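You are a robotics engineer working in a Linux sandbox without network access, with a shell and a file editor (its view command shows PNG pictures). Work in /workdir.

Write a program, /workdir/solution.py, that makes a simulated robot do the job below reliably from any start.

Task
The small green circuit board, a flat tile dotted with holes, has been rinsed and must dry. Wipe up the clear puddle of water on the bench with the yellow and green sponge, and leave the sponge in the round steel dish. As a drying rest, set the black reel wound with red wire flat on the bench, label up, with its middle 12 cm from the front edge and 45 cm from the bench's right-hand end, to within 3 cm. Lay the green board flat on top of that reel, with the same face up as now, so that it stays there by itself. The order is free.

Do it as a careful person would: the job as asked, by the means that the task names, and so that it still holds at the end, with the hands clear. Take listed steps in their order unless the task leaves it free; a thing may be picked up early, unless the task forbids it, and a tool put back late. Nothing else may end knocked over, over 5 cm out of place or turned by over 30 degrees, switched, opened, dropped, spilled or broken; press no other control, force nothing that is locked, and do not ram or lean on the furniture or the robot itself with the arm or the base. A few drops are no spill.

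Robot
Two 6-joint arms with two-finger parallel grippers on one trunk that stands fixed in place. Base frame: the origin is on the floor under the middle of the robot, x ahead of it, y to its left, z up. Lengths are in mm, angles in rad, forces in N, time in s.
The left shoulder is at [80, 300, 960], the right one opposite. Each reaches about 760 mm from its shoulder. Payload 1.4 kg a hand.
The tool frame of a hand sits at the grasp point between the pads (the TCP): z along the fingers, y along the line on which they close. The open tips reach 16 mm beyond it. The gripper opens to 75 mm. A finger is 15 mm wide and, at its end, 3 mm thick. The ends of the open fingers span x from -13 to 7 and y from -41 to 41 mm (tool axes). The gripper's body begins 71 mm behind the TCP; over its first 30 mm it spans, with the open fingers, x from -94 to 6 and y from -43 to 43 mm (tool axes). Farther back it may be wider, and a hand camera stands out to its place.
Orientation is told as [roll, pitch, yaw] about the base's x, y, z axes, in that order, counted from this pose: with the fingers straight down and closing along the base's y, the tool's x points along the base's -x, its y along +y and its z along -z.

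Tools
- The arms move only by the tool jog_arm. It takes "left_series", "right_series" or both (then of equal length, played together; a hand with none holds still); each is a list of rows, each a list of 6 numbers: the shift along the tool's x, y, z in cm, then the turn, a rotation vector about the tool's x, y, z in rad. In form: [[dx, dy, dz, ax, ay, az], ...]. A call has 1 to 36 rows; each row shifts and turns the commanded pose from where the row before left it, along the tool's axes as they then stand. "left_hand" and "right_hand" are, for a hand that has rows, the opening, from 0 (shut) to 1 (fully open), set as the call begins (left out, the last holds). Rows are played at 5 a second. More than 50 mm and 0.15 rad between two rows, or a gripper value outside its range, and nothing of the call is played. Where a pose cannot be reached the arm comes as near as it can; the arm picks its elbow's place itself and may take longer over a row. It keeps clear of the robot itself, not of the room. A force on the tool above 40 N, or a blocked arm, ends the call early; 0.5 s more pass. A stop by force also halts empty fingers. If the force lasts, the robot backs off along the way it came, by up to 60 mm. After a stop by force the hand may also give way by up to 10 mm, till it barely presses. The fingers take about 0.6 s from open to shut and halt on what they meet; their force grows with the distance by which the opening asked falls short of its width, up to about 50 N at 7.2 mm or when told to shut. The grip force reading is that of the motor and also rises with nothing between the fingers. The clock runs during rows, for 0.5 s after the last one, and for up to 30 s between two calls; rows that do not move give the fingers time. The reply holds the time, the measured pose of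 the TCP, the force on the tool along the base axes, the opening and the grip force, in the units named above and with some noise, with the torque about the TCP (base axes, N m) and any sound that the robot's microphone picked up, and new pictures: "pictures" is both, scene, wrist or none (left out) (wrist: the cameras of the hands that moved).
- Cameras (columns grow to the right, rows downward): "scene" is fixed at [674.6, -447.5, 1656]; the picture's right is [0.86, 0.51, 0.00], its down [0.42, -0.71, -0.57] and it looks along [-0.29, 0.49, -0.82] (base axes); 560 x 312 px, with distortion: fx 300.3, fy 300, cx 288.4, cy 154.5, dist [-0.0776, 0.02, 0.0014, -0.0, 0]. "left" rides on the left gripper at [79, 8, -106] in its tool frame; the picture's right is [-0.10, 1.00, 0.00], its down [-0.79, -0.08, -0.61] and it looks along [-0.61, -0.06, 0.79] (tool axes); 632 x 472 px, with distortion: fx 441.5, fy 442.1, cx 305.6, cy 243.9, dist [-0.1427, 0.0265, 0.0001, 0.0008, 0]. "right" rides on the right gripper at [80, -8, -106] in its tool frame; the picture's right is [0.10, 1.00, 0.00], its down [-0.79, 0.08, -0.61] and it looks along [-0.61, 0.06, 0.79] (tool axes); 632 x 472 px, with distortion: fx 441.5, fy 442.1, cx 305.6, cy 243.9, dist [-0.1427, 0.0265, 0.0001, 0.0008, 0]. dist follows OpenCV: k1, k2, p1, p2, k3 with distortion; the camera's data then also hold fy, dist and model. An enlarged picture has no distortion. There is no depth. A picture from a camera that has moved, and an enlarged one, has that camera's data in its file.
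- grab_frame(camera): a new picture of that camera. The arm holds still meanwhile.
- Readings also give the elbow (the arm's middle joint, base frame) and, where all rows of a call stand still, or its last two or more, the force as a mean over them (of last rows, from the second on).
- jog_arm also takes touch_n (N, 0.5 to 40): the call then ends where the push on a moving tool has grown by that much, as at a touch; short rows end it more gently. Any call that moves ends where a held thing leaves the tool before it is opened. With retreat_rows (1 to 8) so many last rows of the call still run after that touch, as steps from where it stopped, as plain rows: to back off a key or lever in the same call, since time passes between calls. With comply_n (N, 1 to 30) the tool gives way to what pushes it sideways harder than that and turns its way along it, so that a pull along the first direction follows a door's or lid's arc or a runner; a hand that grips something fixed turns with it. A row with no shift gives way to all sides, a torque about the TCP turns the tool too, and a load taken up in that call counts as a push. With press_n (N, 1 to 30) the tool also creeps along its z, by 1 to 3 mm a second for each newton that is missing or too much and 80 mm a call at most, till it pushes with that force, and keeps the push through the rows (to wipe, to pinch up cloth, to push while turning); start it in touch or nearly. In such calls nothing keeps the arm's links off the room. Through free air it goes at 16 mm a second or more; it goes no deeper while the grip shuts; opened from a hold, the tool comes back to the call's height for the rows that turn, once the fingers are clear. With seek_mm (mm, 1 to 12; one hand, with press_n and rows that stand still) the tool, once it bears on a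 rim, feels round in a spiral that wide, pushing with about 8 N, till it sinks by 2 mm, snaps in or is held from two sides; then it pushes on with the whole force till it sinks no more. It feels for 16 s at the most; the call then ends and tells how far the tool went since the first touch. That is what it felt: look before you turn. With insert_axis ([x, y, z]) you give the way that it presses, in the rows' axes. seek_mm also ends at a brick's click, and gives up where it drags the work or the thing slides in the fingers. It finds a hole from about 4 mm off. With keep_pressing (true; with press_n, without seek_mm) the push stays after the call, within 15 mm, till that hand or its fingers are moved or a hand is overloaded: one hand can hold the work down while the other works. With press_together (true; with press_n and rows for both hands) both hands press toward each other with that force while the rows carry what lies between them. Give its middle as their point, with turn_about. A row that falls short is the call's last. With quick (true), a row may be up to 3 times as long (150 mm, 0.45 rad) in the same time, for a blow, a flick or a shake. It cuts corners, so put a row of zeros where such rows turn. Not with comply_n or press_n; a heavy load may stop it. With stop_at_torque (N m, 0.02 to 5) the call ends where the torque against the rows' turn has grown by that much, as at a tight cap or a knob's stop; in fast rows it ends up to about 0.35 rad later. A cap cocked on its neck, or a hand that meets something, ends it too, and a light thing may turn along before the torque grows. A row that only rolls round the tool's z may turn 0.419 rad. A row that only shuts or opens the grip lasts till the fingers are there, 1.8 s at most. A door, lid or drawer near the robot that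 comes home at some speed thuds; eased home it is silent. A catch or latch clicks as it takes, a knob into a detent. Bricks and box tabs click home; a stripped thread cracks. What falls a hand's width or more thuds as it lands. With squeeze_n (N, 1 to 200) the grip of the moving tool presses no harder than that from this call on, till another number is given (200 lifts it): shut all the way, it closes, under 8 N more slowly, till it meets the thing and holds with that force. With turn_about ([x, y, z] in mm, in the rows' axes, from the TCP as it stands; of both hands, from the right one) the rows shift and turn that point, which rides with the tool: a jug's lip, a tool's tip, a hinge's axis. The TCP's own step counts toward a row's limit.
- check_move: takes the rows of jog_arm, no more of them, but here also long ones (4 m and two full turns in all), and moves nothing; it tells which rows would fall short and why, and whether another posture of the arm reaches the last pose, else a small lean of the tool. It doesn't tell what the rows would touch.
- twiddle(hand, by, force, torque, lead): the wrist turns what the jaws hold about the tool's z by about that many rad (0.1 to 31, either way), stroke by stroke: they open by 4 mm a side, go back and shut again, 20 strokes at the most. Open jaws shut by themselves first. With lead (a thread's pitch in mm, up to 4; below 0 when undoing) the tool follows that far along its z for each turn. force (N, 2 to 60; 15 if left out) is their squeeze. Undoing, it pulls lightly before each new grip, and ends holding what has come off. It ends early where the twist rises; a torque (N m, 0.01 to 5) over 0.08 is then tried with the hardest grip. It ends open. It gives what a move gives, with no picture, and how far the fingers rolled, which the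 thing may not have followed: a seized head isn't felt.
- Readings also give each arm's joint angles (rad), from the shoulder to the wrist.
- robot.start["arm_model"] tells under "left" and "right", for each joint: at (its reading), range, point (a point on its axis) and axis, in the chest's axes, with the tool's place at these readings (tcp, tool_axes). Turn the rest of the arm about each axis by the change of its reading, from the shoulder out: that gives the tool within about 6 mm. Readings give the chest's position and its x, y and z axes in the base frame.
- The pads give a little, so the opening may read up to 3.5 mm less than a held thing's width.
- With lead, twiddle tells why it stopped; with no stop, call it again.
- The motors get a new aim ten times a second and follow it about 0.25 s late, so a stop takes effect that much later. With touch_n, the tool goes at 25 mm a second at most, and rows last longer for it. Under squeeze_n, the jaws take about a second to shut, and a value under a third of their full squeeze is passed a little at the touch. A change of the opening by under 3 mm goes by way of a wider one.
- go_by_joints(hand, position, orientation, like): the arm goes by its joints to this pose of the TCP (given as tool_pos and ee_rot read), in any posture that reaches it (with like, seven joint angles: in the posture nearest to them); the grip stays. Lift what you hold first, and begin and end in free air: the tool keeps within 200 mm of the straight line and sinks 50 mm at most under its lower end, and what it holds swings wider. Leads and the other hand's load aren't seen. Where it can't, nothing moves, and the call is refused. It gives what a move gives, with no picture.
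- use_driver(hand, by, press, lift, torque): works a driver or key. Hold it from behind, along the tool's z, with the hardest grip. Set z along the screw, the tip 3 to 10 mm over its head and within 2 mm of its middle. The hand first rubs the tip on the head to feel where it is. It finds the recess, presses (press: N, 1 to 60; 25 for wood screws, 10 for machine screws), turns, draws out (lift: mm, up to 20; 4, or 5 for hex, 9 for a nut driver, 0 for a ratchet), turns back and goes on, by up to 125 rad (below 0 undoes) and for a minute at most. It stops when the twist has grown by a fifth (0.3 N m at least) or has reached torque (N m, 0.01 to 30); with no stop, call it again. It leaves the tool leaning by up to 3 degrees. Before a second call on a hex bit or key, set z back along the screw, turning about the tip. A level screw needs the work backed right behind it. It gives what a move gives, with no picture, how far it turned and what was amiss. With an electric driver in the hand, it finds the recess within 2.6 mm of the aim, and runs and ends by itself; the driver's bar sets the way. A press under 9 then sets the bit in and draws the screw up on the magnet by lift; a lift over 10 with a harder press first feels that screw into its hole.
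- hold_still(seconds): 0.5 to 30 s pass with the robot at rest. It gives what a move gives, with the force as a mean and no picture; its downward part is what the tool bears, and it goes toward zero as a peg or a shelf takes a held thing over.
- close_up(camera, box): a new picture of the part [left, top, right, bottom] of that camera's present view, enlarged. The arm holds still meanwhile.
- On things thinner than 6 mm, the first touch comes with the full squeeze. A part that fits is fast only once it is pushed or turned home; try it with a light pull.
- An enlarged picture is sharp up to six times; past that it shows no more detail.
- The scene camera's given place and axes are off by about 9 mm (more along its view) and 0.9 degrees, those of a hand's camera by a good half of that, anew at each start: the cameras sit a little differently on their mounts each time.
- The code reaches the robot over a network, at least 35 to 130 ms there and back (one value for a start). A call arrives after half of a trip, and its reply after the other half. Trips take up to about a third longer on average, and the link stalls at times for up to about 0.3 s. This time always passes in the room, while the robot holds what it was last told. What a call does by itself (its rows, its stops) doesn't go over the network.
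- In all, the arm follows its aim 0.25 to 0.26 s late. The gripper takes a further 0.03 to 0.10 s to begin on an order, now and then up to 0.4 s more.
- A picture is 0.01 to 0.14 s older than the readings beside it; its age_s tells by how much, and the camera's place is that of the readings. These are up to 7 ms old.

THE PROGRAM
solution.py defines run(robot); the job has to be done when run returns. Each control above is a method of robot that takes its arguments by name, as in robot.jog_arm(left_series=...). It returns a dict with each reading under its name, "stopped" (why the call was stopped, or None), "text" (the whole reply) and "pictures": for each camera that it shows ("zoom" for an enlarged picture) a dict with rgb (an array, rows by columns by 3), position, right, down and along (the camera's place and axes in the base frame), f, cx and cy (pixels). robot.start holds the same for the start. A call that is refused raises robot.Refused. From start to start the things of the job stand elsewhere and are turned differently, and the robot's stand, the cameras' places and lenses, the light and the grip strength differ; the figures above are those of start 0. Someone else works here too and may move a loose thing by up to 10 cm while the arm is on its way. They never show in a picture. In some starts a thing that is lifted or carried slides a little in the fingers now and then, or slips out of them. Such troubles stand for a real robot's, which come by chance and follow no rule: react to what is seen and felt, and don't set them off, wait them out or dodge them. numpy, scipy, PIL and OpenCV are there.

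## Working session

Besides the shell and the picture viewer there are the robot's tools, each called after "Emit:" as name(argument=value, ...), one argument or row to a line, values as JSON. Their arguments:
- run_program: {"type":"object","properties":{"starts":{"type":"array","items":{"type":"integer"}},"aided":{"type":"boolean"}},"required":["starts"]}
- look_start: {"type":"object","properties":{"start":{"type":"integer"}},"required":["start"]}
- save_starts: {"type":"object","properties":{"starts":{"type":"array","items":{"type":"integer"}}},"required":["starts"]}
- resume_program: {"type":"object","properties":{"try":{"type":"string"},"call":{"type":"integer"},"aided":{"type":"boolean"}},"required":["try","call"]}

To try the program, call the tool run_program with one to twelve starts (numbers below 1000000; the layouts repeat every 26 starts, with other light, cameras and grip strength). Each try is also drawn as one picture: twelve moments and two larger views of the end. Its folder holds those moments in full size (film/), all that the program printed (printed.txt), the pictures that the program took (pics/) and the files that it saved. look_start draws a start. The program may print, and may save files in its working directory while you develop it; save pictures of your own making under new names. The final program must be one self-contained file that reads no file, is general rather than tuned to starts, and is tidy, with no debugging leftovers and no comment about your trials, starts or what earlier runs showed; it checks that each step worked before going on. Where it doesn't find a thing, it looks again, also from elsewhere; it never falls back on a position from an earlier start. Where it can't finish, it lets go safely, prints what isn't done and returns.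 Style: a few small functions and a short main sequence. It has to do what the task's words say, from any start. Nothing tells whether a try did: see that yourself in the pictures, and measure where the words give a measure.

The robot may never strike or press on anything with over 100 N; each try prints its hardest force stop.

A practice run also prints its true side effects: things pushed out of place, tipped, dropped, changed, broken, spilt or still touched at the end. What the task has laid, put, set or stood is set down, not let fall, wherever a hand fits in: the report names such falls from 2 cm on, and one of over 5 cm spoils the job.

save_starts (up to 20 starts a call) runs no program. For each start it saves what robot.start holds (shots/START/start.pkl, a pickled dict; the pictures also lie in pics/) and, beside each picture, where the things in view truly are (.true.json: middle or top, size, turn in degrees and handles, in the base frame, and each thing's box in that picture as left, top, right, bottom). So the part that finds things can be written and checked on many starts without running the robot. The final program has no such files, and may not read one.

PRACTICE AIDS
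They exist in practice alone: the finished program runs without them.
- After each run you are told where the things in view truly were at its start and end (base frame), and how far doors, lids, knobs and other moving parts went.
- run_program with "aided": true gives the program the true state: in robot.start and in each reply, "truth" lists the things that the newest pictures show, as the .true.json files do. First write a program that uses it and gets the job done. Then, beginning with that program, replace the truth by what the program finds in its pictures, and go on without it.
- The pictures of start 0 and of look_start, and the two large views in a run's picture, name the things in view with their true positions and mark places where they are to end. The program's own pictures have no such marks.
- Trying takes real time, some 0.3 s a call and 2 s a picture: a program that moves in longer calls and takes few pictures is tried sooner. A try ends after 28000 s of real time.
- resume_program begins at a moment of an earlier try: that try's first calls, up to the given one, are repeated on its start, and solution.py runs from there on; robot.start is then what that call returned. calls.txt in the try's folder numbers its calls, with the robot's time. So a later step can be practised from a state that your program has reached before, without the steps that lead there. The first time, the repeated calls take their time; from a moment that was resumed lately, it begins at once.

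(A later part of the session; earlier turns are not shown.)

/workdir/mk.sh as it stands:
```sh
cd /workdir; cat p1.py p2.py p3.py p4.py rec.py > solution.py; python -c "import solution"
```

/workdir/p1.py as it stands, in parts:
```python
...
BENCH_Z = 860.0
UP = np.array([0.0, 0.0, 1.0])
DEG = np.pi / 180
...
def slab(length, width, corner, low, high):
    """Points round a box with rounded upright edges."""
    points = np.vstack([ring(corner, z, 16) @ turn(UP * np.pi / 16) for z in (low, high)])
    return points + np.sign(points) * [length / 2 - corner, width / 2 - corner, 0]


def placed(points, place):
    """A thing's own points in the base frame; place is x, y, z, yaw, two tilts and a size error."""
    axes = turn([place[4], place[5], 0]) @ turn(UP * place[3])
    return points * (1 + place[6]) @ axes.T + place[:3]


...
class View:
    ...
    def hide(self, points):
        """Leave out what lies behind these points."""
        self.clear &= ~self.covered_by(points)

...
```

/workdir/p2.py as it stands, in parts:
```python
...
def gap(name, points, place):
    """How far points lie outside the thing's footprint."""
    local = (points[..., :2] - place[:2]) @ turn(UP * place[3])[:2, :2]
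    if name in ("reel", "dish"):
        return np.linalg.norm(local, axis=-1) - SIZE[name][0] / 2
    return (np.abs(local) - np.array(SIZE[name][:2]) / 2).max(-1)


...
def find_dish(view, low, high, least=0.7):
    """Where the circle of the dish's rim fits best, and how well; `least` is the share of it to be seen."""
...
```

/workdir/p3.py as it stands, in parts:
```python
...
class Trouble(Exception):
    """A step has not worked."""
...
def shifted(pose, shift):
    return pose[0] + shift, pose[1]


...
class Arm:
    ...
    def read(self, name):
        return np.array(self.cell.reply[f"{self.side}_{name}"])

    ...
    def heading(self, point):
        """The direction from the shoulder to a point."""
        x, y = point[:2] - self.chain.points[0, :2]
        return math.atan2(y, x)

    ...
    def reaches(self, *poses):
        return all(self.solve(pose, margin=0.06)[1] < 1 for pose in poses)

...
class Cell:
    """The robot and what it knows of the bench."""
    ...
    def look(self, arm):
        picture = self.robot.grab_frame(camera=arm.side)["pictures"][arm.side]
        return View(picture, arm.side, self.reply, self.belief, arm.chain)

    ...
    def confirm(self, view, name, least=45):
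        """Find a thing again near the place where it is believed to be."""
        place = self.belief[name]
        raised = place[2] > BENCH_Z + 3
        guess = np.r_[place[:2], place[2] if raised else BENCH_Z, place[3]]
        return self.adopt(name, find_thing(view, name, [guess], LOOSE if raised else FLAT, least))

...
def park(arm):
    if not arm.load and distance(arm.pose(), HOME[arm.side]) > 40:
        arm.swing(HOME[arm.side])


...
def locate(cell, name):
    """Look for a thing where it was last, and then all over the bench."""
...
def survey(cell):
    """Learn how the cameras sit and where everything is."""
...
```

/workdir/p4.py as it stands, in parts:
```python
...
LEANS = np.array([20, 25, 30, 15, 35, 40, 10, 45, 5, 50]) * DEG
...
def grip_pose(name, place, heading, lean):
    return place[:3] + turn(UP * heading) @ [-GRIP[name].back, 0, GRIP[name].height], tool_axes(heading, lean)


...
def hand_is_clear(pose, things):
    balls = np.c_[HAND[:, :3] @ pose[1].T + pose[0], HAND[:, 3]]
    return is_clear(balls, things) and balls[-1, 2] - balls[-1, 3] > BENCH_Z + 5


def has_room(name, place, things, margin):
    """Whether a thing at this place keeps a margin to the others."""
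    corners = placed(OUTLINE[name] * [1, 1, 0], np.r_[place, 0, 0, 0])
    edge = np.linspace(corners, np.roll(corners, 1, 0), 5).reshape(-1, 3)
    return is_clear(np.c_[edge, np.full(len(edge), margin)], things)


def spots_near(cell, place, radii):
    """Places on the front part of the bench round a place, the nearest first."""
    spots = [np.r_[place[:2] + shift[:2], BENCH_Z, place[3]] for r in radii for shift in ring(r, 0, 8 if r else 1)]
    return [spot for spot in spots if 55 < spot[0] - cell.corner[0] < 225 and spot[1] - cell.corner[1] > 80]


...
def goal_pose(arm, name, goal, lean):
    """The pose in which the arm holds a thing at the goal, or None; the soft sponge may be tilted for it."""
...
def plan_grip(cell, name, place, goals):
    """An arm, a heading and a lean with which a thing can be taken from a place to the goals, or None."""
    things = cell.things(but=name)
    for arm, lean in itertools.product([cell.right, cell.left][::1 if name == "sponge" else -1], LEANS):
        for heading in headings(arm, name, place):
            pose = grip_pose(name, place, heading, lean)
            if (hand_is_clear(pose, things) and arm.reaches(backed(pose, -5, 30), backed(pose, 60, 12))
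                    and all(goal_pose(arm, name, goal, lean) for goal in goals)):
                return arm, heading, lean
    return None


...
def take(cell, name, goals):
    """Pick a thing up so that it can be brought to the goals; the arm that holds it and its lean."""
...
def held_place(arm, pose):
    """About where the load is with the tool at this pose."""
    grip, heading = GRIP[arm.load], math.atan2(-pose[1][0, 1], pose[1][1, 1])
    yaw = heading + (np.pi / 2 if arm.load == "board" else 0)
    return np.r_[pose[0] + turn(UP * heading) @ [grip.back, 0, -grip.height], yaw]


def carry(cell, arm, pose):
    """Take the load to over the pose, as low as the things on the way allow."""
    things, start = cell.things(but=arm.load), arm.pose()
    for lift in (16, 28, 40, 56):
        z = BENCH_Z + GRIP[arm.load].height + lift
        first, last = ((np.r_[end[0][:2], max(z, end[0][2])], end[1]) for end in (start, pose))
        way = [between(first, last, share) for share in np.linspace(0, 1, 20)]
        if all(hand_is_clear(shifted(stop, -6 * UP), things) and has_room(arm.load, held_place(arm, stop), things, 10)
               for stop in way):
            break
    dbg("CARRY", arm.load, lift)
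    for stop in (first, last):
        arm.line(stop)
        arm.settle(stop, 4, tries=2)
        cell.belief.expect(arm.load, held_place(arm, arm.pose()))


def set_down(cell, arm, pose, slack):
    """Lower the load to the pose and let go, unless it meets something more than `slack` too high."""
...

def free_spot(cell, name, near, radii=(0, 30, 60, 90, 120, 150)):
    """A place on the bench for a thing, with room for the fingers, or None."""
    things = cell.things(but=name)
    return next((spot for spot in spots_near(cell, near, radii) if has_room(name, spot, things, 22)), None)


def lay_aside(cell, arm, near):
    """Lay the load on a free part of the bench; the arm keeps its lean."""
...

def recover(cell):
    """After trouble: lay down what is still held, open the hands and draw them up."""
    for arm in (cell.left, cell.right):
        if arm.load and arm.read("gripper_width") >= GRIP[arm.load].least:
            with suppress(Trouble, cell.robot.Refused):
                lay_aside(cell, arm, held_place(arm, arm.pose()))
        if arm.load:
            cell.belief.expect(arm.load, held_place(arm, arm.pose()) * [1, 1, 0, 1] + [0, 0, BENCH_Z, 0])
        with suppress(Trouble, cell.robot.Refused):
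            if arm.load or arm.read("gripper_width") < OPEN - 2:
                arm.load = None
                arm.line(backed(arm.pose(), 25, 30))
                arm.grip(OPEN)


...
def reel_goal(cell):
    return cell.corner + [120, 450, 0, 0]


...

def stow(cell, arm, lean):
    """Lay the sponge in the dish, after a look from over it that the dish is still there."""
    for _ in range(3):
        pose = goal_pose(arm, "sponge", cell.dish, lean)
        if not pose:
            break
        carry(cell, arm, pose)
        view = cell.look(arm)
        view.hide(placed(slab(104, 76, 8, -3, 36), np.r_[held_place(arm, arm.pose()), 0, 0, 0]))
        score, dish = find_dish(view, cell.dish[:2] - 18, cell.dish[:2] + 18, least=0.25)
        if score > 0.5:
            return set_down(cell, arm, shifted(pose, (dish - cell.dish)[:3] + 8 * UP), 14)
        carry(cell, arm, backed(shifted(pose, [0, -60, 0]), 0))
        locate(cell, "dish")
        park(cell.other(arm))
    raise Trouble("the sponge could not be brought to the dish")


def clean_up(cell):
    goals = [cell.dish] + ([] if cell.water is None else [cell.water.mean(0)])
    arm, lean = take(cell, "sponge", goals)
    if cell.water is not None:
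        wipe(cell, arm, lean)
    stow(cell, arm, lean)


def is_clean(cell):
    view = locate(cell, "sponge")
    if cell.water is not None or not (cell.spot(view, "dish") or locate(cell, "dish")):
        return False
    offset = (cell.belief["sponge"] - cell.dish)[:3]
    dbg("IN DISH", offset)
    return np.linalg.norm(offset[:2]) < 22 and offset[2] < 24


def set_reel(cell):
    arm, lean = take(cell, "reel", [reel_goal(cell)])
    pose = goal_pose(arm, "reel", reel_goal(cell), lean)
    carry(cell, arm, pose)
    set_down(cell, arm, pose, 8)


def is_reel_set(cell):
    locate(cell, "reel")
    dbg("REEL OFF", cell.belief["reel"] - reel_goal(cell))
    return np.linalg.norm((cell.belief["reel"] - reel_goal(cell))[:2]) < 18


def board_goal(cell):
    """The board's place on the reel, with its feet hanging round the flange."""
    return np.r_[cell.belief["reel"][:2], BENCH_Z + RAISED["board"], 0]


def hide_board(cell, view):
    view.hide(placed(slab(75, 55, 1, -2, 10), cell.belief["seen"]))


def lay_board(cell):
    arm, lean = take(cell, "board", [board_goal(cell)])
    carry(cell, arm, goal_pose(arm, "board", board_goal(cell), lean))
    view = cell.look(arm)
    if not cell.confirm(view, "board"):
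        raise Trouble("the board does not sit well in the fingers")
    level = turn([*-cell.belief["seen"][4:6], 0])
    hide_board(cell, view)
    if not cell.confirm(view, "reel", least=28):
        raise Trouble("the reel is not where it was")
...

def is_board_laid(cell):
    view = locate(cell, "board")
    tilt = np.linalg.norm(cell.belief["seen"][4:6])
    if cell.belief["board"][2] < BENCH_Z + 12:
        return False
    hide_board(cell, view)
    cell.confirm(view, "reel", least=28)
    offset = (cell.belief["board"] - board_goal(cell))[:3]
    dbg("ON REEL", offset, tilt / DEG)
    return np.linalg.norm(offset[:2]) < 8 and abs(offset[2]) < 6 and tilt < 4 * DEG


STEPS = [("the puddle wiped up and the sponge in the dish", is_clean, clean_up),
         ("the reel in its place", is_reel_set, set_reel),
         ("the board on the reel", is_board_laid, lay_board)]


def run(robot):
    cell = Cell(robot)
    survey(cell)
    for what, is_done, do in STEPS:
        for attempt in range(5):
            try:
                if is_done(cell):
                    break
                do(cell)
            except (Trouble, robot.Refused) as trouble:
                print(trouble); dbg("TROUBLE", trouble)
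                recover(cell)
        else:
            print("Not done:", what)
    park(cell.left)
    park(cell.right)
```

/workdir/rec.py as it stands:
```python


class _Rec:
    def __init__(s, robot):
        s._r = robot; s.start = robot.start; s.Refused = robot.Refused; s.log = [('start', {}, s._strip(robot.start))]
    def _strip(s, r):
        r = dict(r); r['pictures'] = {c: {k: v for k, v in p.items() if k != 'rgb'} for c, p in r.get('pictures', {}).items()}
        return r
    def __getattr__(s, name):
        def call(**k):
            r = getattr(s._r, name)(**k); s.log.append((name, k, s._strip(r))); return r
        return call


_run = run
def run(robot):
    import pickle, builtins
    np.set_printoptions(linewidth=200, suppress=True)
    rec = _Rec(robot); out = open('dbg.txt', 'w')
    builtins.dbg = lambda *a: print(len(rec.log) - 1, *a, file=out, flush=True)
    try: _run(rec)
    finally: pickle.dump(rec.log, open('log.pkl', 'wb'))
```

```bash
cd /workdir && python - <<'E'
s=open('p4.py').read()
s=s.replace('''    for arm, lean in itertools.product([cell.right, cell.left][::1 if name == "sponge" else -1], LEANS):
        for heading''','''    arms = [cell.right] if name == "sponge" else [cell.left, cell.right]
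    for arm, lean in itertools.product(arms, LEANS[LEANS < 41 * DEG]):
        for heading''')
old=s[s.index("def free_spot"):s.index("def recover")]
new='''def lay_aside(cell, arm):
    """Lay the load on a free part of the bench, well away from the reel's goal."""
    lean, things = math.acos(-arm.pose()[1][2, 2]), cell.things(but=arm.load)
    near = reel_goal(cell) + [30, 100, 0, 0] if cell.water is None else held_place(arm, arm.pose())
    for spot in spots_near(cell, near, (0, 30, 60, 90, 120, 150)):
        pose = grip_pose(arm.load, spot, arm.heading(spot), lean)
        if (np.linalg.norm((spot - reel_goal(cell))[:2]) > 90 and has_room(arm.load, held_place(arm, pose), things, 25)
                and hand_is_clear(pose, things) and arm.reaches(pose)):
            carry(cell, arm, pose)
            return set_down(cell, arm, pose, 20)
    raise Trouble(f"there is no room for the {arm.load}")


'''
s=s.replace(old,new).replace("lay_aside(cell, arm, held_place(arm, arm.pose()))","lay_aside(cell, arm)")
s=s.replace('''        if all(hand_is_clear(shifted(stop, -6 * UP), things) and has_room(arm.load, held_place(arm, stop), things, 10)
               for stop in way):''','''        if "dish" in things and all(hand_is_clear(shifted(stop, -6 * UP), things)
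                                    and has_room(arm.load, held_place(arm, stop), things, 10) for stop in way):''')
old=s[s.index("def stow("):s.index("def clean_up")]
new='''def stow(cell, arm, lean):
    """Lay the sponge in the dish, after a look from over it that the dish is still there."""
    pose = goal_pose(arm, "sponge", cell.dish, lean)
    carry(cell, arm, pose)
    view = cell.look(arm)
    view.hide(placed(slab(104, 76, 8, -3, 36), np.r_[held_place(arm, arm.pose()), 0, 0, 0]))
    score, dish = find_dish(view, cell.dish[:2] - 18, cell.dish[:2] + 18, least=0.25)
    if score < 0.5:
        cell.seen.remove("dish")
        raise Trouble("the dish is not where it was")
    set_down(cell, arm, shifted(pose, (dish - cell.dish)[:3] + 8 * UP), 14)


'''
s=s.replace(old,new)
old=s[s.index("def is_clean"):s.index("def board_goal")]
new='''def is_clean(cell):
    if "dish" not in cell.seen:
        locate(cell, "dish")
    view = locate(cell, "sponge")
    if gap("dish", cell.belief["sponge"], cell.dish) > 0:
        return False
    if not cell.spot(view, "dish"):
        locate(cell, "dish")
    offset = (cell.belief["sponge"] - cell.dish)[:3]
    dbg("IN DISH", offset)
    return cell.water is None and np.linalg.norm(offset[:2]) < 22 and offset[2] < 24


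def set_reel(cell):
    goal, board = reel_goal(cell), cell.belief["board"]
    if gap("board", cell.belief["reel"], board) < 20 or gap("board", goal, board) < 45:
        locate(cell, "board")
        return lay_aside(cell, take(cell, "board", [])[0])
    arm, lean = take(cell, "reel", [goal])
    pose = goal_pose(arm, "reel", goal, lean)
    carry(cell, arm, pose)
    set_down(cell, arm, pose, 8)


def locate_both(cell):
    """Find the board and the reel, which may be under it; the board's tilt."""
    view = locate(cell, "board")
    tilt = np.linalg.norm(cell.belief["seen"][4:6])
    hide_board(cell, view)
    if not cell.confirm(view, "reel", least=28):
        locate(cell, "reel")
    return tilt


def is_reel_set(cell):
    if cell.belief["board"][2] > BENCH_Z + 3:
        locate_both(cell)
    else:
        locate(cell, "reel")
    dbg("REEL OFF", cell.belief["reel"] - reel_goal(cell))
    return np.linalg.norm((cell.belief["reel"] - reel_goal(cell))[:2]) < 18


'''
s=s.replace(old,new)
old=s[s.index("def is_board_laid"):]
new='''def is_board_laid(cell):
    locate(cell, "board")
    tilt = np.linalg.norm(cell.belief["seen"][4:6])
    offset = (cell.belief["board"] - board_goal(cell))[:3]
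    dbg("ON REEL", offset, tilt / DEG)
    return np.linalg.norm(offset[:2]) < 8 and abs(offset[2]) < 6 and tilt < 4 * DEG


STEPS = {"wiping up and leaving the sponge in the dish": (is_clean, clean_up),
         "setting the reel in its place": (is_reel_set, set_reel),
         "laying the board on the reel": (is_board_laid, lay_board)}


def work(cell, tries):
    """Check the steps in turn and do the first that is not done and has tries left; the steps not done."""
    undone = []
    for step, (is_done, do) in STEPS.items():
        try:
            if is_done(cell):
                continue
            undone.append(step)
            if tries[step]:
                do(cell)
        except (Trouble, cell.robot.Refused) as trouble:
            print(f"Trouble in {step}: {trouble}"); dbg("TROUBLE", trouble)
            undone.append(step)
            recover(cell)
        if tries[step]:
            tries[step] -= 1
            return None
    return sorted(set(undone))


def run(robot):
    cell = Cell(robot)
    survey(cell)
    tries, undone = dict.fromkeys(STEPS, 7), None
    while undone is None:
        undone = work(cell, tries)
    park(cell.left)
    park(cell.right)
    for step in undone:
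        print("Not done:", step)
'''
s=s.replace(old,new)
open('p4.py','w').write(s)
E
sh mk.sh; python t8.py | grep "\[.*\[\|STUCK\|None"
```

```text
2 ('r', [-32.0, 32.0, 0.0, -50.0], 40) ('r', 34, 30) [30, 40] ('l', -4, 20) ('l', 0, 30) 0.5
7 ('r', [0.0, 0.0, 0.0, -50.0], 20) ('r', 52, 20) [20, 20] ('l', -12, 20) ('l', 0, 20) 0.1
8 ('r', [0.0, 0.0, 0.0, 50.0], 20) ('r', 2, 20) [20, 25] ('l', -11, 20) ('l', 0, 25) 0.2
14 ('r', [0.0, 0.0, 0.0, -50.0], 25) ('r', 40, 25) [25, 25] ('l', -11, 20) ('l', 0, 25) 0.2
22 ('r', [0.0, 0.0, 0.0, 50.0], 30) ('r', 5, 30) [30, 40] ('l', -4, 20) ('l', 0, 30) 0.3
24 ('r', [0.0, 0.0, 0.0, 30.0], 35) ('r', 18, 30) [30, 35] ('l', -5, 20) ('l', 0, 20) 0.2
```

Emit:
run_program(
  starts=[0],
  aided=true,
)

```text
start 0: the program ran to its end; ended at 447 s after 310 calls; force stops 0; side effects: none; picture: runs/009_start0/film.png
truly, at the start (base frame, mm): sponge middle [482.0, -38.0, 876.0]; steel parts dish middle [446.0, -239.0, 881.0], turned 70.0 degrees; red wire reel middle [480.0, 210.0, 875.0], turned -90.0 degrees; green practice board middle [520.0, 90.0, 864.0], turned -90.0 degrees; rechargeable aa cell middle [600.0, 200.0, 867.0], turned 8.0 degrees; rechargeable aa cell middle [615.0, 235.0, 867.0], turned -18.0 degrees; cell tester middle [630.0, 330.0, 880.0], turned -90.0 degrees; 680 ohm resistor strip middle [600.0, 430.0, 861.0], turned -73.0 degrees; rechargeable aa cell middle [595.0, 145.0, 867.0], turned 40.0 degrees; rechargeable aa cell middle [650.0, 160.0, 867.0], turned -65.0 degrees; insulating tape middle [680.0, 440.0, 869.0], turned -90.0 degrees; cross screwdriver middle [600.0, 0.0, 875.0], turned -85.0 degrees; scale power button middle [727.0, 170.0, 888.0], slid to -0.0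 (shut 0.0, open 2.0); pliers middle [613.0, 578.0, 868.0], turned -80.0 degrees; scale tare button middle [727.0, 110.0, 888.0], slid to -0.0 (shut 0.0, open 2.0); cell charger middle [790.0, 330.0, 881.0], turned -90.0 degrees
truly, at the end (base frame, mm): sponge middle [448.0, -237.0, 890.0]; steel parts dish middle [446.0, -239.0, 881.0], turned 70.0 degrees; red wire reel middle [425.0, 36.0, 875.0], turned -124.0 degrees; lab bench top top [450.0, 350.0, 860.0], turned -90.0 degrees; green practice board middle [454.0, 121.0, 864.0], turned -118.0 degrees; 680 ohm resistor strip middle [600.0, 430.0, 861.0], turned -73.0 degrees; cell test button middle [630.0, 308.0, 891.0], slid to -0.0 (shut 0.0, open 2.0); rechargeable aa cell middle [600.0, 200.0, 867.0], turned 8.0 degrees; cell tester middle [630.0, 330.0, 880.0], turned -90.0 degrees; rechargeable aa cell middle [615.0, 235.0, 867.0], turned -18.0 degrees; rechargeable aa cell middle [595.0, 145.0, 867.0], turned 40.0 degrees; rechargeable aa cell middle [650.0, 160.0, 867.0], turned -65.0 degrees; insulating tape middle [680.0, 440.0, 869.0], turned -90.0 degrees; pliers middle [613.0, 578.0, 868.0], turned -80.0 degrees
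truly, parts that move: scale power button slides from 0 (shut) to 2 (open) mm: -0 at the start, -0 to -0 on the way, -0 at the end; scale tare button slides from 0 (shut) to 2 (open) mm: -0 at the start, -0 to -0 on the way, -0 at the end; tester spring contact slides from 0 (shut) to 5 (open) mm: -0 at the start, -0 to -0 on the way, -0 at the end; cell test button slides from 0 (shut) to 2 (open) mm: -0 at the start, -0 to -0 on the way, -0 at the end; charger spring contact slides from 0 (shut) to 5 (open) mm: -0 at the start, -0 to -0 on the way, -0 at the end
Trouble in laying the board on the reel: the board is not where it was
Trouble in laying the board on the reel: the board is not where it was
Trouble in laying the board on the reel: the board does not sit well in the fingers
Not done: laying the board on the reel
```

```bash
cd /workdir && awk '$1>20' runs/009_start0/dbg.txt | grep -v "settle\|share" | cut -c1-150 | head -90; grep -n "share" runs/009_start0/dbg.txt | tail -32 | cut -c1-130
```

```text
22 side 1 -424 -0.005000000000000025 79 129 164.0
22 water [382. 125. 860.] 3075.75 step 0.068 other 0.00
22 water [385. 123. 860.] 3168.0 step 0.046 other 0.00
22 water [399. 101. 860.] 713.25 step 0.051 other 0.24
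22 water [384. 124. 860.] 3125.25 step 0.064 other 0.00
25 water [385. 122. 860.] 3226.5 step 0.050 other 0.00
25 SURVEY [ 301.5385655  -425.92397821  860.            0.        ] {'board': array([526.76938185,  90.07386953, 860.49063269,   1.55871913]), 'dish':
28 spot sponge [487.07 -40.81 859.98   0.98   0.    -0.    -0.  ]
28 PLAN sponge right 56 20
30 spot sponge [486.47 -40.15 860.06   0.98   0.    -0.     0.01]
33 spot sponge [485.03 -37.84 860.19   0.98  -0.     0.     0.01]
37 AT sponge [ 0.87791607 -0.38598106  0.25413524] [0.  0.3 1.6]
38 grip 0 51.4 5.3
38 CARRY sponge 28
44 WIPED [-11.4  18.6  -1.1] [-1.1  4.8  6.5] 45.1
44 CARRY sponge 16
52 WIPED [22.1 -5.6 -1.2] [ 3.5 -0.6  5.6] 44.8
52 CARRY sponge 16
58 REACH left ['left hand out of reach, approached as far as the arm can: row 8 (row 8: the arm would meet the other arm; short by 6.0 mm and 0.017 ra
60 film 1.0 [-0.017 -0.008  0.008  0.026  0.035]
60 CARRY sponge 56
64 dish right [ 448.25 -243.    902.  ] 0.76
71 DOWN sponge [3.3 0.8 2.4] [-3.8 -0.7  3.7]
72 grip 75.0 74.7 0.0
76 spot sponge [ 449.11 -244.33  872.61    0.14   -0.01    0.     -0.  ]
76 dish right [ 447.5  -243.75  902.  ] 0.91
76 IN DISH [ 1.60619724 -0.58243517 12.60860921]
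79 spot reel [487.85 211.67 859.91  -0.     0.     0.    -0.01]
79 REEL OFF [ 66.30999068 187.59550832  -0.08947082  -0.00000025]
79 PLAN reel left -12 20
81 spot reel [488.18 211.21 859.91  -0.     0.     0.    -0.  ]
83 spot reel [487.4  212.4  859.87  -0.     0.     0.     0.  ]
90 AT reel [1.6070741  0.13652835 2.09981342] [ 0.9 -0.4  3.4]
91 grip 0 53.3 10.7
91 CARRY reel 16
103 DOWN reel [ 1.5 -1.8  3.5] [ 2.6 -1.9  4.6]
104 grip 75.0 75.1 0.0
109 spot sponge [ 449.08 -243.37  872.54    0.14   -0.01    0.     -0.  ]
109 dish right [ 447.5  -243.75  902.  ] 0.90
109 IN DISH [ 1.58257135  0.38219127 12.54192217]
112 spot reel [425.15  21.09 859.99  -0.65   0.     0.    -0.  ]
112 REEL OFF [ 3.61064414 -2.98129121 -0.0076997  -0.65185219]
114 spot board [526.75  90.07 860.24   1.56  -0.    -0.     0.  ]
114 ON REEL [103.02659105  64.76628006 -21.75632963] 0.15792935713712297
114 PLAN board left -1 20
116 spot board [525.38  90.9  860.11   1.55  -0.    -0.     0.  ]
119 spot board [525.3   93.33 860.16   1.56  -0.    -0.     0.  ]
126 AT board [0.91084543 0.54064645 1.26584069] [-5.4  3.1  1. ]
127 grip 0 69.2 12.8
127 CARRY board 40
132 spot board [425.1   29.21 897.16   0.94   0.01  -0.01  -0.  ]
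132 spot reel [423.47  26.92 860.07  -0.65   0.     0.     0.  ]
138 DOWN board [ 0.2 -0.6  2.4] [-1.9  0.8  4.8]
139 grip 75.0 75.1 0.1
144 spot sponge [ 449.12 -242.63  872.56    0.15   -0.01    0.     -0.  ]
144 dish right [ 447.5 -242.5  902. ] 0.90
144 IN DISH [ 1.6219232  -0.1338831  12.55646462]
147 spot board [424.07  26.19 882.71   0.93   0.01   0.1   -0.  ]
147 spot reel [423.65  27.13 859.99  -0.65  -0.    -0.    -0.  ]
147 REEL OFF [ 2.11400424  3.05108155 -0.0135244  -0.65186431]
149 spot board [423.3   24.87 883.     0.93   0.     0.1    0.  ]
149 ON REEL [-0.40807023 -2.20197707  0.99657609] 5.510204931694289
149 PLAN board left -37 20
151 spot board [423.43  25.01 884.32   0.94   0.01   0.1    0.  ]
154 spot board [423.05  25.14 883.87   0.93   0.01   0.1    0.  ]
155 AT board [-0.4085833   0.71826303  0.40876037] [-1.2  0.8 -0.2]
156 grip 0 69.2 12.5
156 CARRY board 40
160 spot board [424.3   26.33 898.52   0.93   0.02   0.1   -0.  ]
160 spot reel [424.17  27.31 860.06  -0.65  -0.     0.     0.  ]
166 DOWN board [ 1.2 -0.3  3.5] [-1.6  1.9  1.1]
167 grip 75.0 75.1 0.0
172 spot sponge [ 449.24 -242.62  872.39    0.15   -0.01    0.     -0.  ]
172 dish right [ 447.5 -242.5  902. ] 0.90
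172 IN DISH [ 1.73666731 -0.12352278 12.38893129]
175 spot board [424.89  25.61 882.94   0.93   0.01   0.09   0.  ]
175 spot reel [424.16  27.1  859.98  -0.65  -0.    -0.    -0.  ]
175 REEL OFF [ 2.62548466  3.02854831 -0.01842006 -0.65186351]
177 spot board [426.19  27.93 883.02   0.93   0.01   0.1    0.  ]
177 ON REEL [1.99813263 0.80552637 1.01719883] 5.547235459650466
177 PLAN board left -37 20
179 spot board [426.18  28.05 883.81   0.93   0.01   0.09   0.  ]
182 spot board [424.85  27.04 883.26   0.93   0.01   0.09   0.  ]
189 AT board [ 1.77225257 -0.20915993 -0.33085566] [-3.4  3.3 -1.1]
190 grip 0 69.2 13.2
190 CARRY board 40
194 spot board [422.68  28.23 901.59   0.94   0.02   0.1    0.  ]
194 spot reel [424.38  27.04 860.04  -0.65  -0.     0.     0.  ]
199 DOWN board [ 1.2 -0.8  3.5] [ 2.4 -1.8  3.5]
200 grip 75.0 75.1 0.0
278:208 reel left share 1.00 strain 0.0 vis 33 rms 0.01 [424.992  26.941 859.987  -0.652   0.     -0.     -0.001]
281:210 board left share 1.00 strain 0.8 vis 90 rms 0.09 [426.844  26.985 882.378   0.932   0.003   0.094  -0.   ]
285:212 board left share 1.00 strain 0.8 vis 90 rms 0.07 [426.915  27.003 883.541   0.934   0.009   0.09    0.   ]
290:216 board left share 1.00 strain 0.8 vis 90 rms 0.07 [425.905  26.663 883.375   0.934   0.008   0.092  -0.   ]
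304:229 board left share 0.99 strain 0.9 vis 71 rms 0.08 [427.263  26.406 904.28    0.93    0.004   0.081   0.   ]
306:229 reel left share 1.00 strain 0.0 vis 43 rms 0.07 [424.606  26.899 860.008  -0.652  -0.     -0.      0.   ]
314:239 sponge right share 1.00 strain 0.0 vis 90 rms 0.08 [ 449.144 -242.263  872.231    0.147   -0.012    0.001    0.   ]
318:242 board left share 0.64 strain 2.2 vis 90 rms 0.21 [422.948  28.787 882.474   0.943  -0.106  -0.083   0.   ]
320:242 board left share 0.81 strain 4.4 vis 90 rms 0.11 [435.672  18.508 860.112   0.957  -0.001  -0.001   0.002]
322:242 reel left share 1.00 strain 0.2 vis 35 rms 0.09 [423.177  32.595 859.967  -0.652  -0.     -0.     -0.003]
325:244 board left share 0.81 strain 3.0 vis 90 rms 0.10 [435.927  19.403 860.236   0.949  -0.001  -0.001   0.004]
329:246 board left share 0.82 strain 5.2 vis 90 rms 0.07 [438.973  16.456 860.32    0.969  -0.001  -0.002   0.003]
333:249 board left share 0.21 strain 0.1 vis 90 rms 0.56 [433.971  24.594 860.02    0.762  -0.      0.      0.   ]
336:253 sponge right share 1.00 strain 0.0 vis 90 rms 0.09 [ 449.511 -242.977  872.271    0.145   -0.012    0.002    0.   ]
340:256 reel left share 0.83 strain 14.1 vis 90 rms 0.19 [422.721  28.179 859.73   -0.652   0.001   0.001  -0.027]
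344:258 board left share 0.37 strain 13.2 vis 90 rms 0.50 [483.115  11.327 859.574   2.021  -0.001   0.002  -0.007]
345:258 board left share 0.35 strain 13.4 vis 57 rms 0.72 [ 429.694 -283.023  860.157    1.434   -0.003    0.       0.002]
346:258 board left share 0.98 strain 13.4 vis 90 rms 0.09 [469.464  18.81  871.399   2.097   0.08    0.318  -0.001]
350:260 board left share 0.94 strain 10.1 vis 90 rms 0.09 [469.325  21.403 872.009   2.096   0.086   0.319   0.   ]
354:263 board left share 0.81 strain 12.0 vis 90 rms 0.08 [489.073  36.745 860.597   2.071   0.109   0.263  -0.001]
357:267 sponge right share 1.00 strain 0.0 vis 90 rms 0.09 [ 449.251 -242.826  872.192    0.146   -0.007    0.002   -0.   ]
361:270 reel left share 0.82 strain 4.0 vis 90 rms 0.10 [428.049  24.297 859.89   -0.652   0.001   0.001  -0.011]
365:272 board left share 0.46 strain 8.1 vis 90 rms 0.30 [483.569   8.625 859.683   2.029  -0.      0.002  -0.005]
366:272 board left share 0.36 strain 0.0 vis 80 rms 0.17 [ 501.304 -336.287  860.001    0.114   -0.      -0.       0.   ]
367:272 board left share 0.44 strain 0.0 vis 79 rms 0.15 [ 472.695 -298.47   860.001    0.123    0.       0.      -0.   ]
368:272 board left share 0.33 strain 2.6 vis 90 rms 0.13 [713.963 149.731 880.963   0.068   0.015   0.166  -0.   ]
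369:272 board left share 0.94 strain 11.1 vis 90 rms 0.09 [471.075  19.649 873.565   2.094   0.063   0.304  -0.001]
373:274 board left share 0.98 strain 8.9 vis 90 rms 0.08 [469.388  20.109 874.522   2.086   0.067   0.302   0.   ]
377:277 board left share 0.82 strain 8.8 vis 90 rms 0.09 [472.494  23.201 874.851   2.032   0.068   0.3     0.   ]
402:304 sponge right share 1.00 strain 0.0 vis 90 rms 0.05 [ 449.389 -242.646  872.345    0.146   -0.012    0.001    0.   ]
406:307 reel left share 1.00 strain 1.5 vis 90 rms 0.10 [434.152  30.652 859.948  -0.652   0.      0.     -0.005]
409:309 board left share 1.00 strain 5.0 vis 90 rms 0.09 [457.299 118.39  860.162   1.075  -0.001  -0.002   0.002]
```

```bash
cd /workdir && ls && wc -l p1.py p2.py p3.py p4.py rec.py && cat p1.py
```

```text
an1.py
an2.py
an3.py
base.py
cal.pkl
dev.py
e1.py
exp1.py
exp2.py
feas.py
kin.py
mk.sh
mont.py
o1
o2
p1.py
p2.py
p3.py
p4.py
pics
rec.py
runs
shots
solution.py
start0
t1.py
t2.py
t3.py
t4.py
t5.py
t6.py
t7.py
t8.py
tips.py
top.py
v
  269 p1.py
  229 p2.py
  250 p3.py
  392 p4.py
   22 rec.py
 1162 total
"""Wipe up the puddle, leave the sponge in the dish, set the reel in its place and lay the board on it.

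Lengths are in mm and angles in rad. A pose is a pair (position, axes) in the base frame.
The arms and cameras are not quite where they are read, so every outline that is fitted in a
picture updates one Gaussian belief about those errors and about the places of the things.
"""
import itertools
import math
from collections import namedtuple
from contextlib import suppress

import cv2
import numpy as np
from scipy.ndimage import gaussian_filter1d, map_coordinates

BENCH_Z = 860.0
UP = np.array([0.0, 0.0, 1.0])
DEG = np.pi / 180
OPEN = 75.0
TIP = np.array([4.5, 39.3, 15.0])


# ---------------------------------------------------------------- geometry

def turn(vector):
    """The rotation matrix of a rotation vector."""
    x, y, z = map(float, vector)
    angle = math.hypot(x, y, z) + 1e-12
    x, y, z, cos, sin = x / angle, y / angle, z / angle, math.cos(angle), math.sin(angle)
    rest = 1 - cos
    return np.array([[cos + x * x * rest, x * y * rest - z * sin, x * z * rest + y * sin],
                     [x * y * rest + z * sin, cos + y * y * rest, y * z * rest - x * sin],
                     [x * z * rest - y * sin, y * z * rest + x * sin, cos + z * z * rest]])


def unit(vector):
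    return vector / np.linalg.norm(vector)


def turn_vector(axes):
    return cv2.Rodrigues(axes)[0].ravel()


def tool_axes(yaw, lean, roll=0.0):
    """Fingers that point down, leaning by `lean` toward the heading `yaw`."""
    return turn(UP * yaw) @ turn([0, -lean, 0]) @ turn([roll, 0, 0]) @ np.diag([-1.0, 1.0, -1.0])


def ring(radius, z, count=36):
    angle = np.linspace(0, 2 * np.pi, count, endpoint=False)
    return np.c_[radius * np.cos(angle), radius * np.sin(angle), np.full(count, z)]


def slab(length, width, corner, low, high):
    """Points round a box with rounded upright edges."""
    points = np.vstack([ring(corner, z, 16) @ turn(UP * np.pi / 16) for z in (low, high)])
    return points + np.sign(points) * [length / 2 - corner, width / 2 - corner, 0]


def placed(points, place):
    """A thing's own points in the base frame; place is x, y, z, yaw, two tilts and a size error."""
    axes = turn([place[4], place[5], 0]) @ turn(UP * place[3])
    return points * (1 + place[6]) @ axes.T + place[:3]


SIZE = {"sponge": (96, 66, 32), "board": (70, 50, 6.6), "reel": (56, 56, 27), "dish": (150, 150, 42)}
# The part of each thing whose outline is fitted, from the middle of its foot.
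OUTLINE = {"sponge": slab(96, 66, 8, 26, 32),
           "board": slab(70, 50, 0.1, 5, 6.6),
           "reel": np.vstack([ring(27.9, z) for z in (0, 27)])}


# ---------------------------------------------------------------- belief

class Belief:
    """Mean and covariance of the cameras' and arms' errors and of the things' places."""

    ARM = np.r_[np.array([0.5, 0.5, 0.5, 3, 3, 3]) * DEG, 6, 6, 6, 5, 5, 7, np.full(3, 0.4 * DEG)]
    UNKNOWN = np.full(4, 1e3)
    SPREAD = {"left": ARM, "right": ARM, "sponge": UNKNOWN, "board": UNKNOWN, "reel": UNKNOWN, "seen": np.ones(7)}

    def __init__(self):
        spread = np.concatenate(list(self.SPREAD.values()))
        ends = np.cumsum([len(part) for part in self.SPREAD.values()])
        self.at = dict(zip(self.SPREAD, np.split(np.arange(len(spread)), ends[:-1])))
        self.mean, self.cov = np.zeros(len(spread)), np.diag(spread ** 2)

    def __getitem__(self, name):
        return self.mean[self.at[name]]

    def restarted(self, name, value, spread):
        """Mean and covariance with one part known anew and apart from the rest."""
        mean, cov, at = self.mean.copy(), self.cov.copy(), self.at[name]
        cov[at, :] = cov[:, at] = 0
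        mean[at], cov[at, at] = value, np.square(spread)
        return mean, cov

    def expect(self, name, place):
        """A thing has been moved, to about this place."""
        self.mean, self.cov = self.restarted(name, place, self.UNKNOWN)

    def drift(self, side, travel):
        """An arm's errors change a little with its posture."""
        at = self.at[side][:9]
        self.cov[at, at] += min(travel, 2) * (self.ARM[:9] * 0.08) ** 2

    def merge(self, name):
        """Take the thing just seen as `name`; if it has not moved, that ties the two views together."""
        old, new = self.at[name], self.at["seen"][:4]
        self.mean[old[3]] += np.round((self.mean[new[3]] - self.mean[old[3]]) / np.pi) * np.pi
        rows = np.zeros((4, len(self.mean)))
        rows[range(4), new], rows[range(4), old] = 1, -1
        rows = rows[:2] if name == "reel" else rows[[0, 1, 3]]
        noise = np.diag(np.square([1.5, 1.5, 0.5 * DEG][:len(rows)]))
        gap, spread = rows @ self.mean, rows @ self.cov @ rows.T + noise
        if gap @ np.linalg.solve(spread, gap) < 14:
            gain = self.cov @ rows.T @ np.linalg.inv(spread)
            self.mean, self.cov = self.mean - gain @ gap, self.cov - gain @ rows @ self.cov
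        self.mean[old] = self.mean[new]
        self.cov[old, :] = self.cov[new, :]
        self.cov[:, old] = self.cov[:, new]


def kalman_step(prior, cov, now, free, misfit, noise):
    """One round of an iterated Kalman update; misfit(mean) hangs on the entries `free` only."""
    error = misfit(now)
    slope = np.zeros((len(error), len(now)))
    for i in free:
        slope[:, i] = (misfit(now + 1e-5 * (np.arange(len(now)) == i)) - error) / 1e-5
    gain = np.linalg.solve(slope @ cov @ slope.T + np.diag(noise ** 2), slope @ cov).T
    cov = cov - gain @ slope @ cov
    return prior - gain @ (error + slope @ (prior - now)), (cov + cov.T) / 2


# ---------------------------------------------------------------- arm model

class Chain:
    """An arm's six joints, as robot.start tells them."""

    def __init__(self, start, side):
        model, chest = start["arm_model"][side], np.array(start["chest position"])
        self.used = [i for i, (low, high) in enumerate(model["range"]) if high > low]
        self.start, self.range, self.points, self.axes = (
            np.array(model[key])[self.used] for key in ("at", "range", "point", "axis"))
        self.range[2, 0] = 0.25  # keeps the elbow bent
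        self.points = self.points + chest
        self.tcp, self.tool = model["tcp"] + chest, turn(turn_vector(np.array(model["tool_axes"]).T))

    def forward(self, joints, with_jacobian=False):
        """The tool's pose at these joint angles."""
        axes, shift, pivots, spins = np.eye(3), np.zeros(3), [], []
        for point, axis, angle in zip(self.points, self.axes, joints - self.start):
            pivots.append(axes @ point + shift)
            spins.append(axes @ axis)
            axes = axes @ turn(axis * angle)
            shift = pivots[-1] - axes @ point
        pose = axes @ self.tcp + shift, axes @ self.tool
        if with_jacobian:
            return *pose, np.hstack([np.cross(spins, pose[0] - pivots), spins]).T
        return pose

    def offset(self, errors):
        """The tool's shift that is not due to the joints' errors."""
        return errors[6:9] + self.tcp - self.forward(self.start + errors[:6])[0]

    def true_pose(self, pose, joints, errors):
        read, true = self.forward(joints), self.forward(joints + errors[:6])
        return pose[0] + true[0] - read[0] + self.offset(errors), true[1] @ read[1].T @ pose[1]

    def inverse(self, pose, joints, errors, margin=0.02):
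        """Joint readings that bring the true tool nearest to the pose, and how far it falls short."""
        target, weight = pose[0] - self.offset(errors), np.repeat([1.0, 100.0], 3)
        for _ in range(25):
            tcp, axes, jacobian = self.forward(joints + errors[:6], True)
            gap = np.r_[target - tcp, turn_vector(pose[1] @ axes.T)] * weight
            if np.linalg.norm(gap) < 0.05:
                break
            jacobian = jacobian * weight[:, None]
            for _ in range(2):
                step = jacobian.T @ np.linalg.solve(jacobian @ jacobian.T + 60 * np.eye(6), gap)
                step *= min(1, 0.4 / (np.abs(step).max() + 1e-9))
                moved = np.clip(joints + step, self.range[:, 0] + margin, self.range[:, 1] - margin)
                jacobian = jacobian * (np.abs(moved - joints) > 1e-9)
            joints = np.clip(joints + step, self.range[:, 0] + margin, self.range[:, 1] - margin)
        return joints, np.linalg.norm(gap)


def read_pose(reply, side):
    roll, pitch, yaw = reply[side + "_ee_rot"]
    return np.array(reply[side + "_tool_pos"]), tool_axes(yaw, -pitch, roll)


# ---------------------------------------------------------------- pictures

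class View:
    """A hand camera's picture that knows, by the belief, where it was truly taken from."""

    def __init__(self, picture, side, reply, belief, chain):
        self.side, self.belief, self.chain = side, belief, chain
        self.rgb = picture["rgb"].astype(np.float32)
        self.size = np.array(self.rgb.shape[1::-1])
        self.focal, self.middle = np.array([picture["f"], picture["fy"]]), np.array([picture["cx"], picture["cy"]])
        self.bend = picture["dist"][:2]
        axes = np.transpose([picture["right"], picture["down"], picture["along"]])
        self.given = np.array(picture["position"]), turn(turn_vector(axes))
        self.read, self.opening = read_pose(reply, side), reply[side + "_gripper_width"]
        self.joints = np.array(reply[side + "_joint angles"])[chain.used]
        self.known = None, None
        self.mask_hand()

    def tool(self, mean=None):
        mean = self.belief.mean if mean is None else mean
        return self.chain.true_pose(self.read, self.joints, mean[self.belief.at[self.side]])

    def pose(self, mean=None):
        """The camera's true pose; the last six of an arm's errors are those of the camera's mount."""
        errors = (self.belief.mean if mean is None else mean)[self.belief.at[self.side]]
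        if not np.array_equal(errors, self.known[0]):
            tcp, tool = self.tool(mean)
            change = tool @ self.read[1].T
            position, axes = tcp + change @ (self.given[0] - self.read[0]), change @ self.given[1]
            self.known = errors, (position + axes @ errors[-6:-3], axes @ turn(errors[-3:]))
        return self.known[1]

    def project(self, points, mean=None):
        position, axes = self.pose(mean)
        local = (np.asarray(points) - position) @ axes
        flat = local[..., :2] / np.maximum(local[..., 2:], 1.0)
        square = np.minimum((flat ** 2).sum(-1, keepdims=True), 1.6)
        return flat * (1 + self.bend[0] * square + self.bend[1] * square ** 2) * self.focal + self.middle

    def scale(self, point):
        """Pixels per mm at a point."""
        return self.focal[0] / np.linalg.norm(point - self.pose()[0])

    def covered_by(self, points):
        mask = np.zeros(self.rgb.shape[:2], np.uint8)
        return cv2.fillConvexPoly(mask, cv2.convexHull(self.project(points).astype(np.int32)), 1) > 0

    def hide(self, points):
        """Leave out what lies behind these points."""
        self.clear &= ~self.covered_by(points)

    def mask_hand(self):
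        self.clear = np.ones(self.rgb.shape[:2], bool)
        tcp, axes = self.tool()
        for part in [(FINGER + [0, self.opening / 2, 0]) * [1, side, 1] for side in (1, -1)] + [PALM]:
            self.hide(part @ axes.T + tcp)

    def sees(self, pixels):
        inside = ((pixels >= 2) & (pixels < self.size - 3)).all(-1)
        at = np.where(inside[..., None], pixels, 0).round().astype(int)
        return inside & self.clear[at[..., 1], at[..., 0]]

    def colours(self, points, blur):
        """The colours at a grid of points, blurred by so many mm, and which of them are seen."""
        pixels = self.project(points).astype(np.float32)
        smooth = cv2.GaussianBlur(self.rgb, (0, 0), max(0.5, blur * self.scale(points.mean((0, 1)))))
        return cv2.remap(smooth, pixels[..., 0], pixels[..., 1], cv2.INTER_LINEAR), self.sees(pixels)

    def from_above(self, low, high, z, step=2.0):
        """The level plane z between two corners: its points, their colours, and which are seen."""
        x, y = np.meshgrid(*(np.arange(a, b, step) for a, b in zip(low, high)), indexing="ij")
        points = np.dstack([x, y, np.full_like(x, z)])
        return points, *self.colours(points, 0.3 * step)


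FINGER = np.array([[6, -1, 18], [6, 4.5, 18], [-14, -1, 16], [-75, -1, -71], [7, 30, -62], [7, 11, -8], [7, -1, -62]])
PALM = np.array([[x, y, -71] for x in (-100, 10) for y in (-70, 70)] + [[10, y, -90] for y in (-70, 70)])
```

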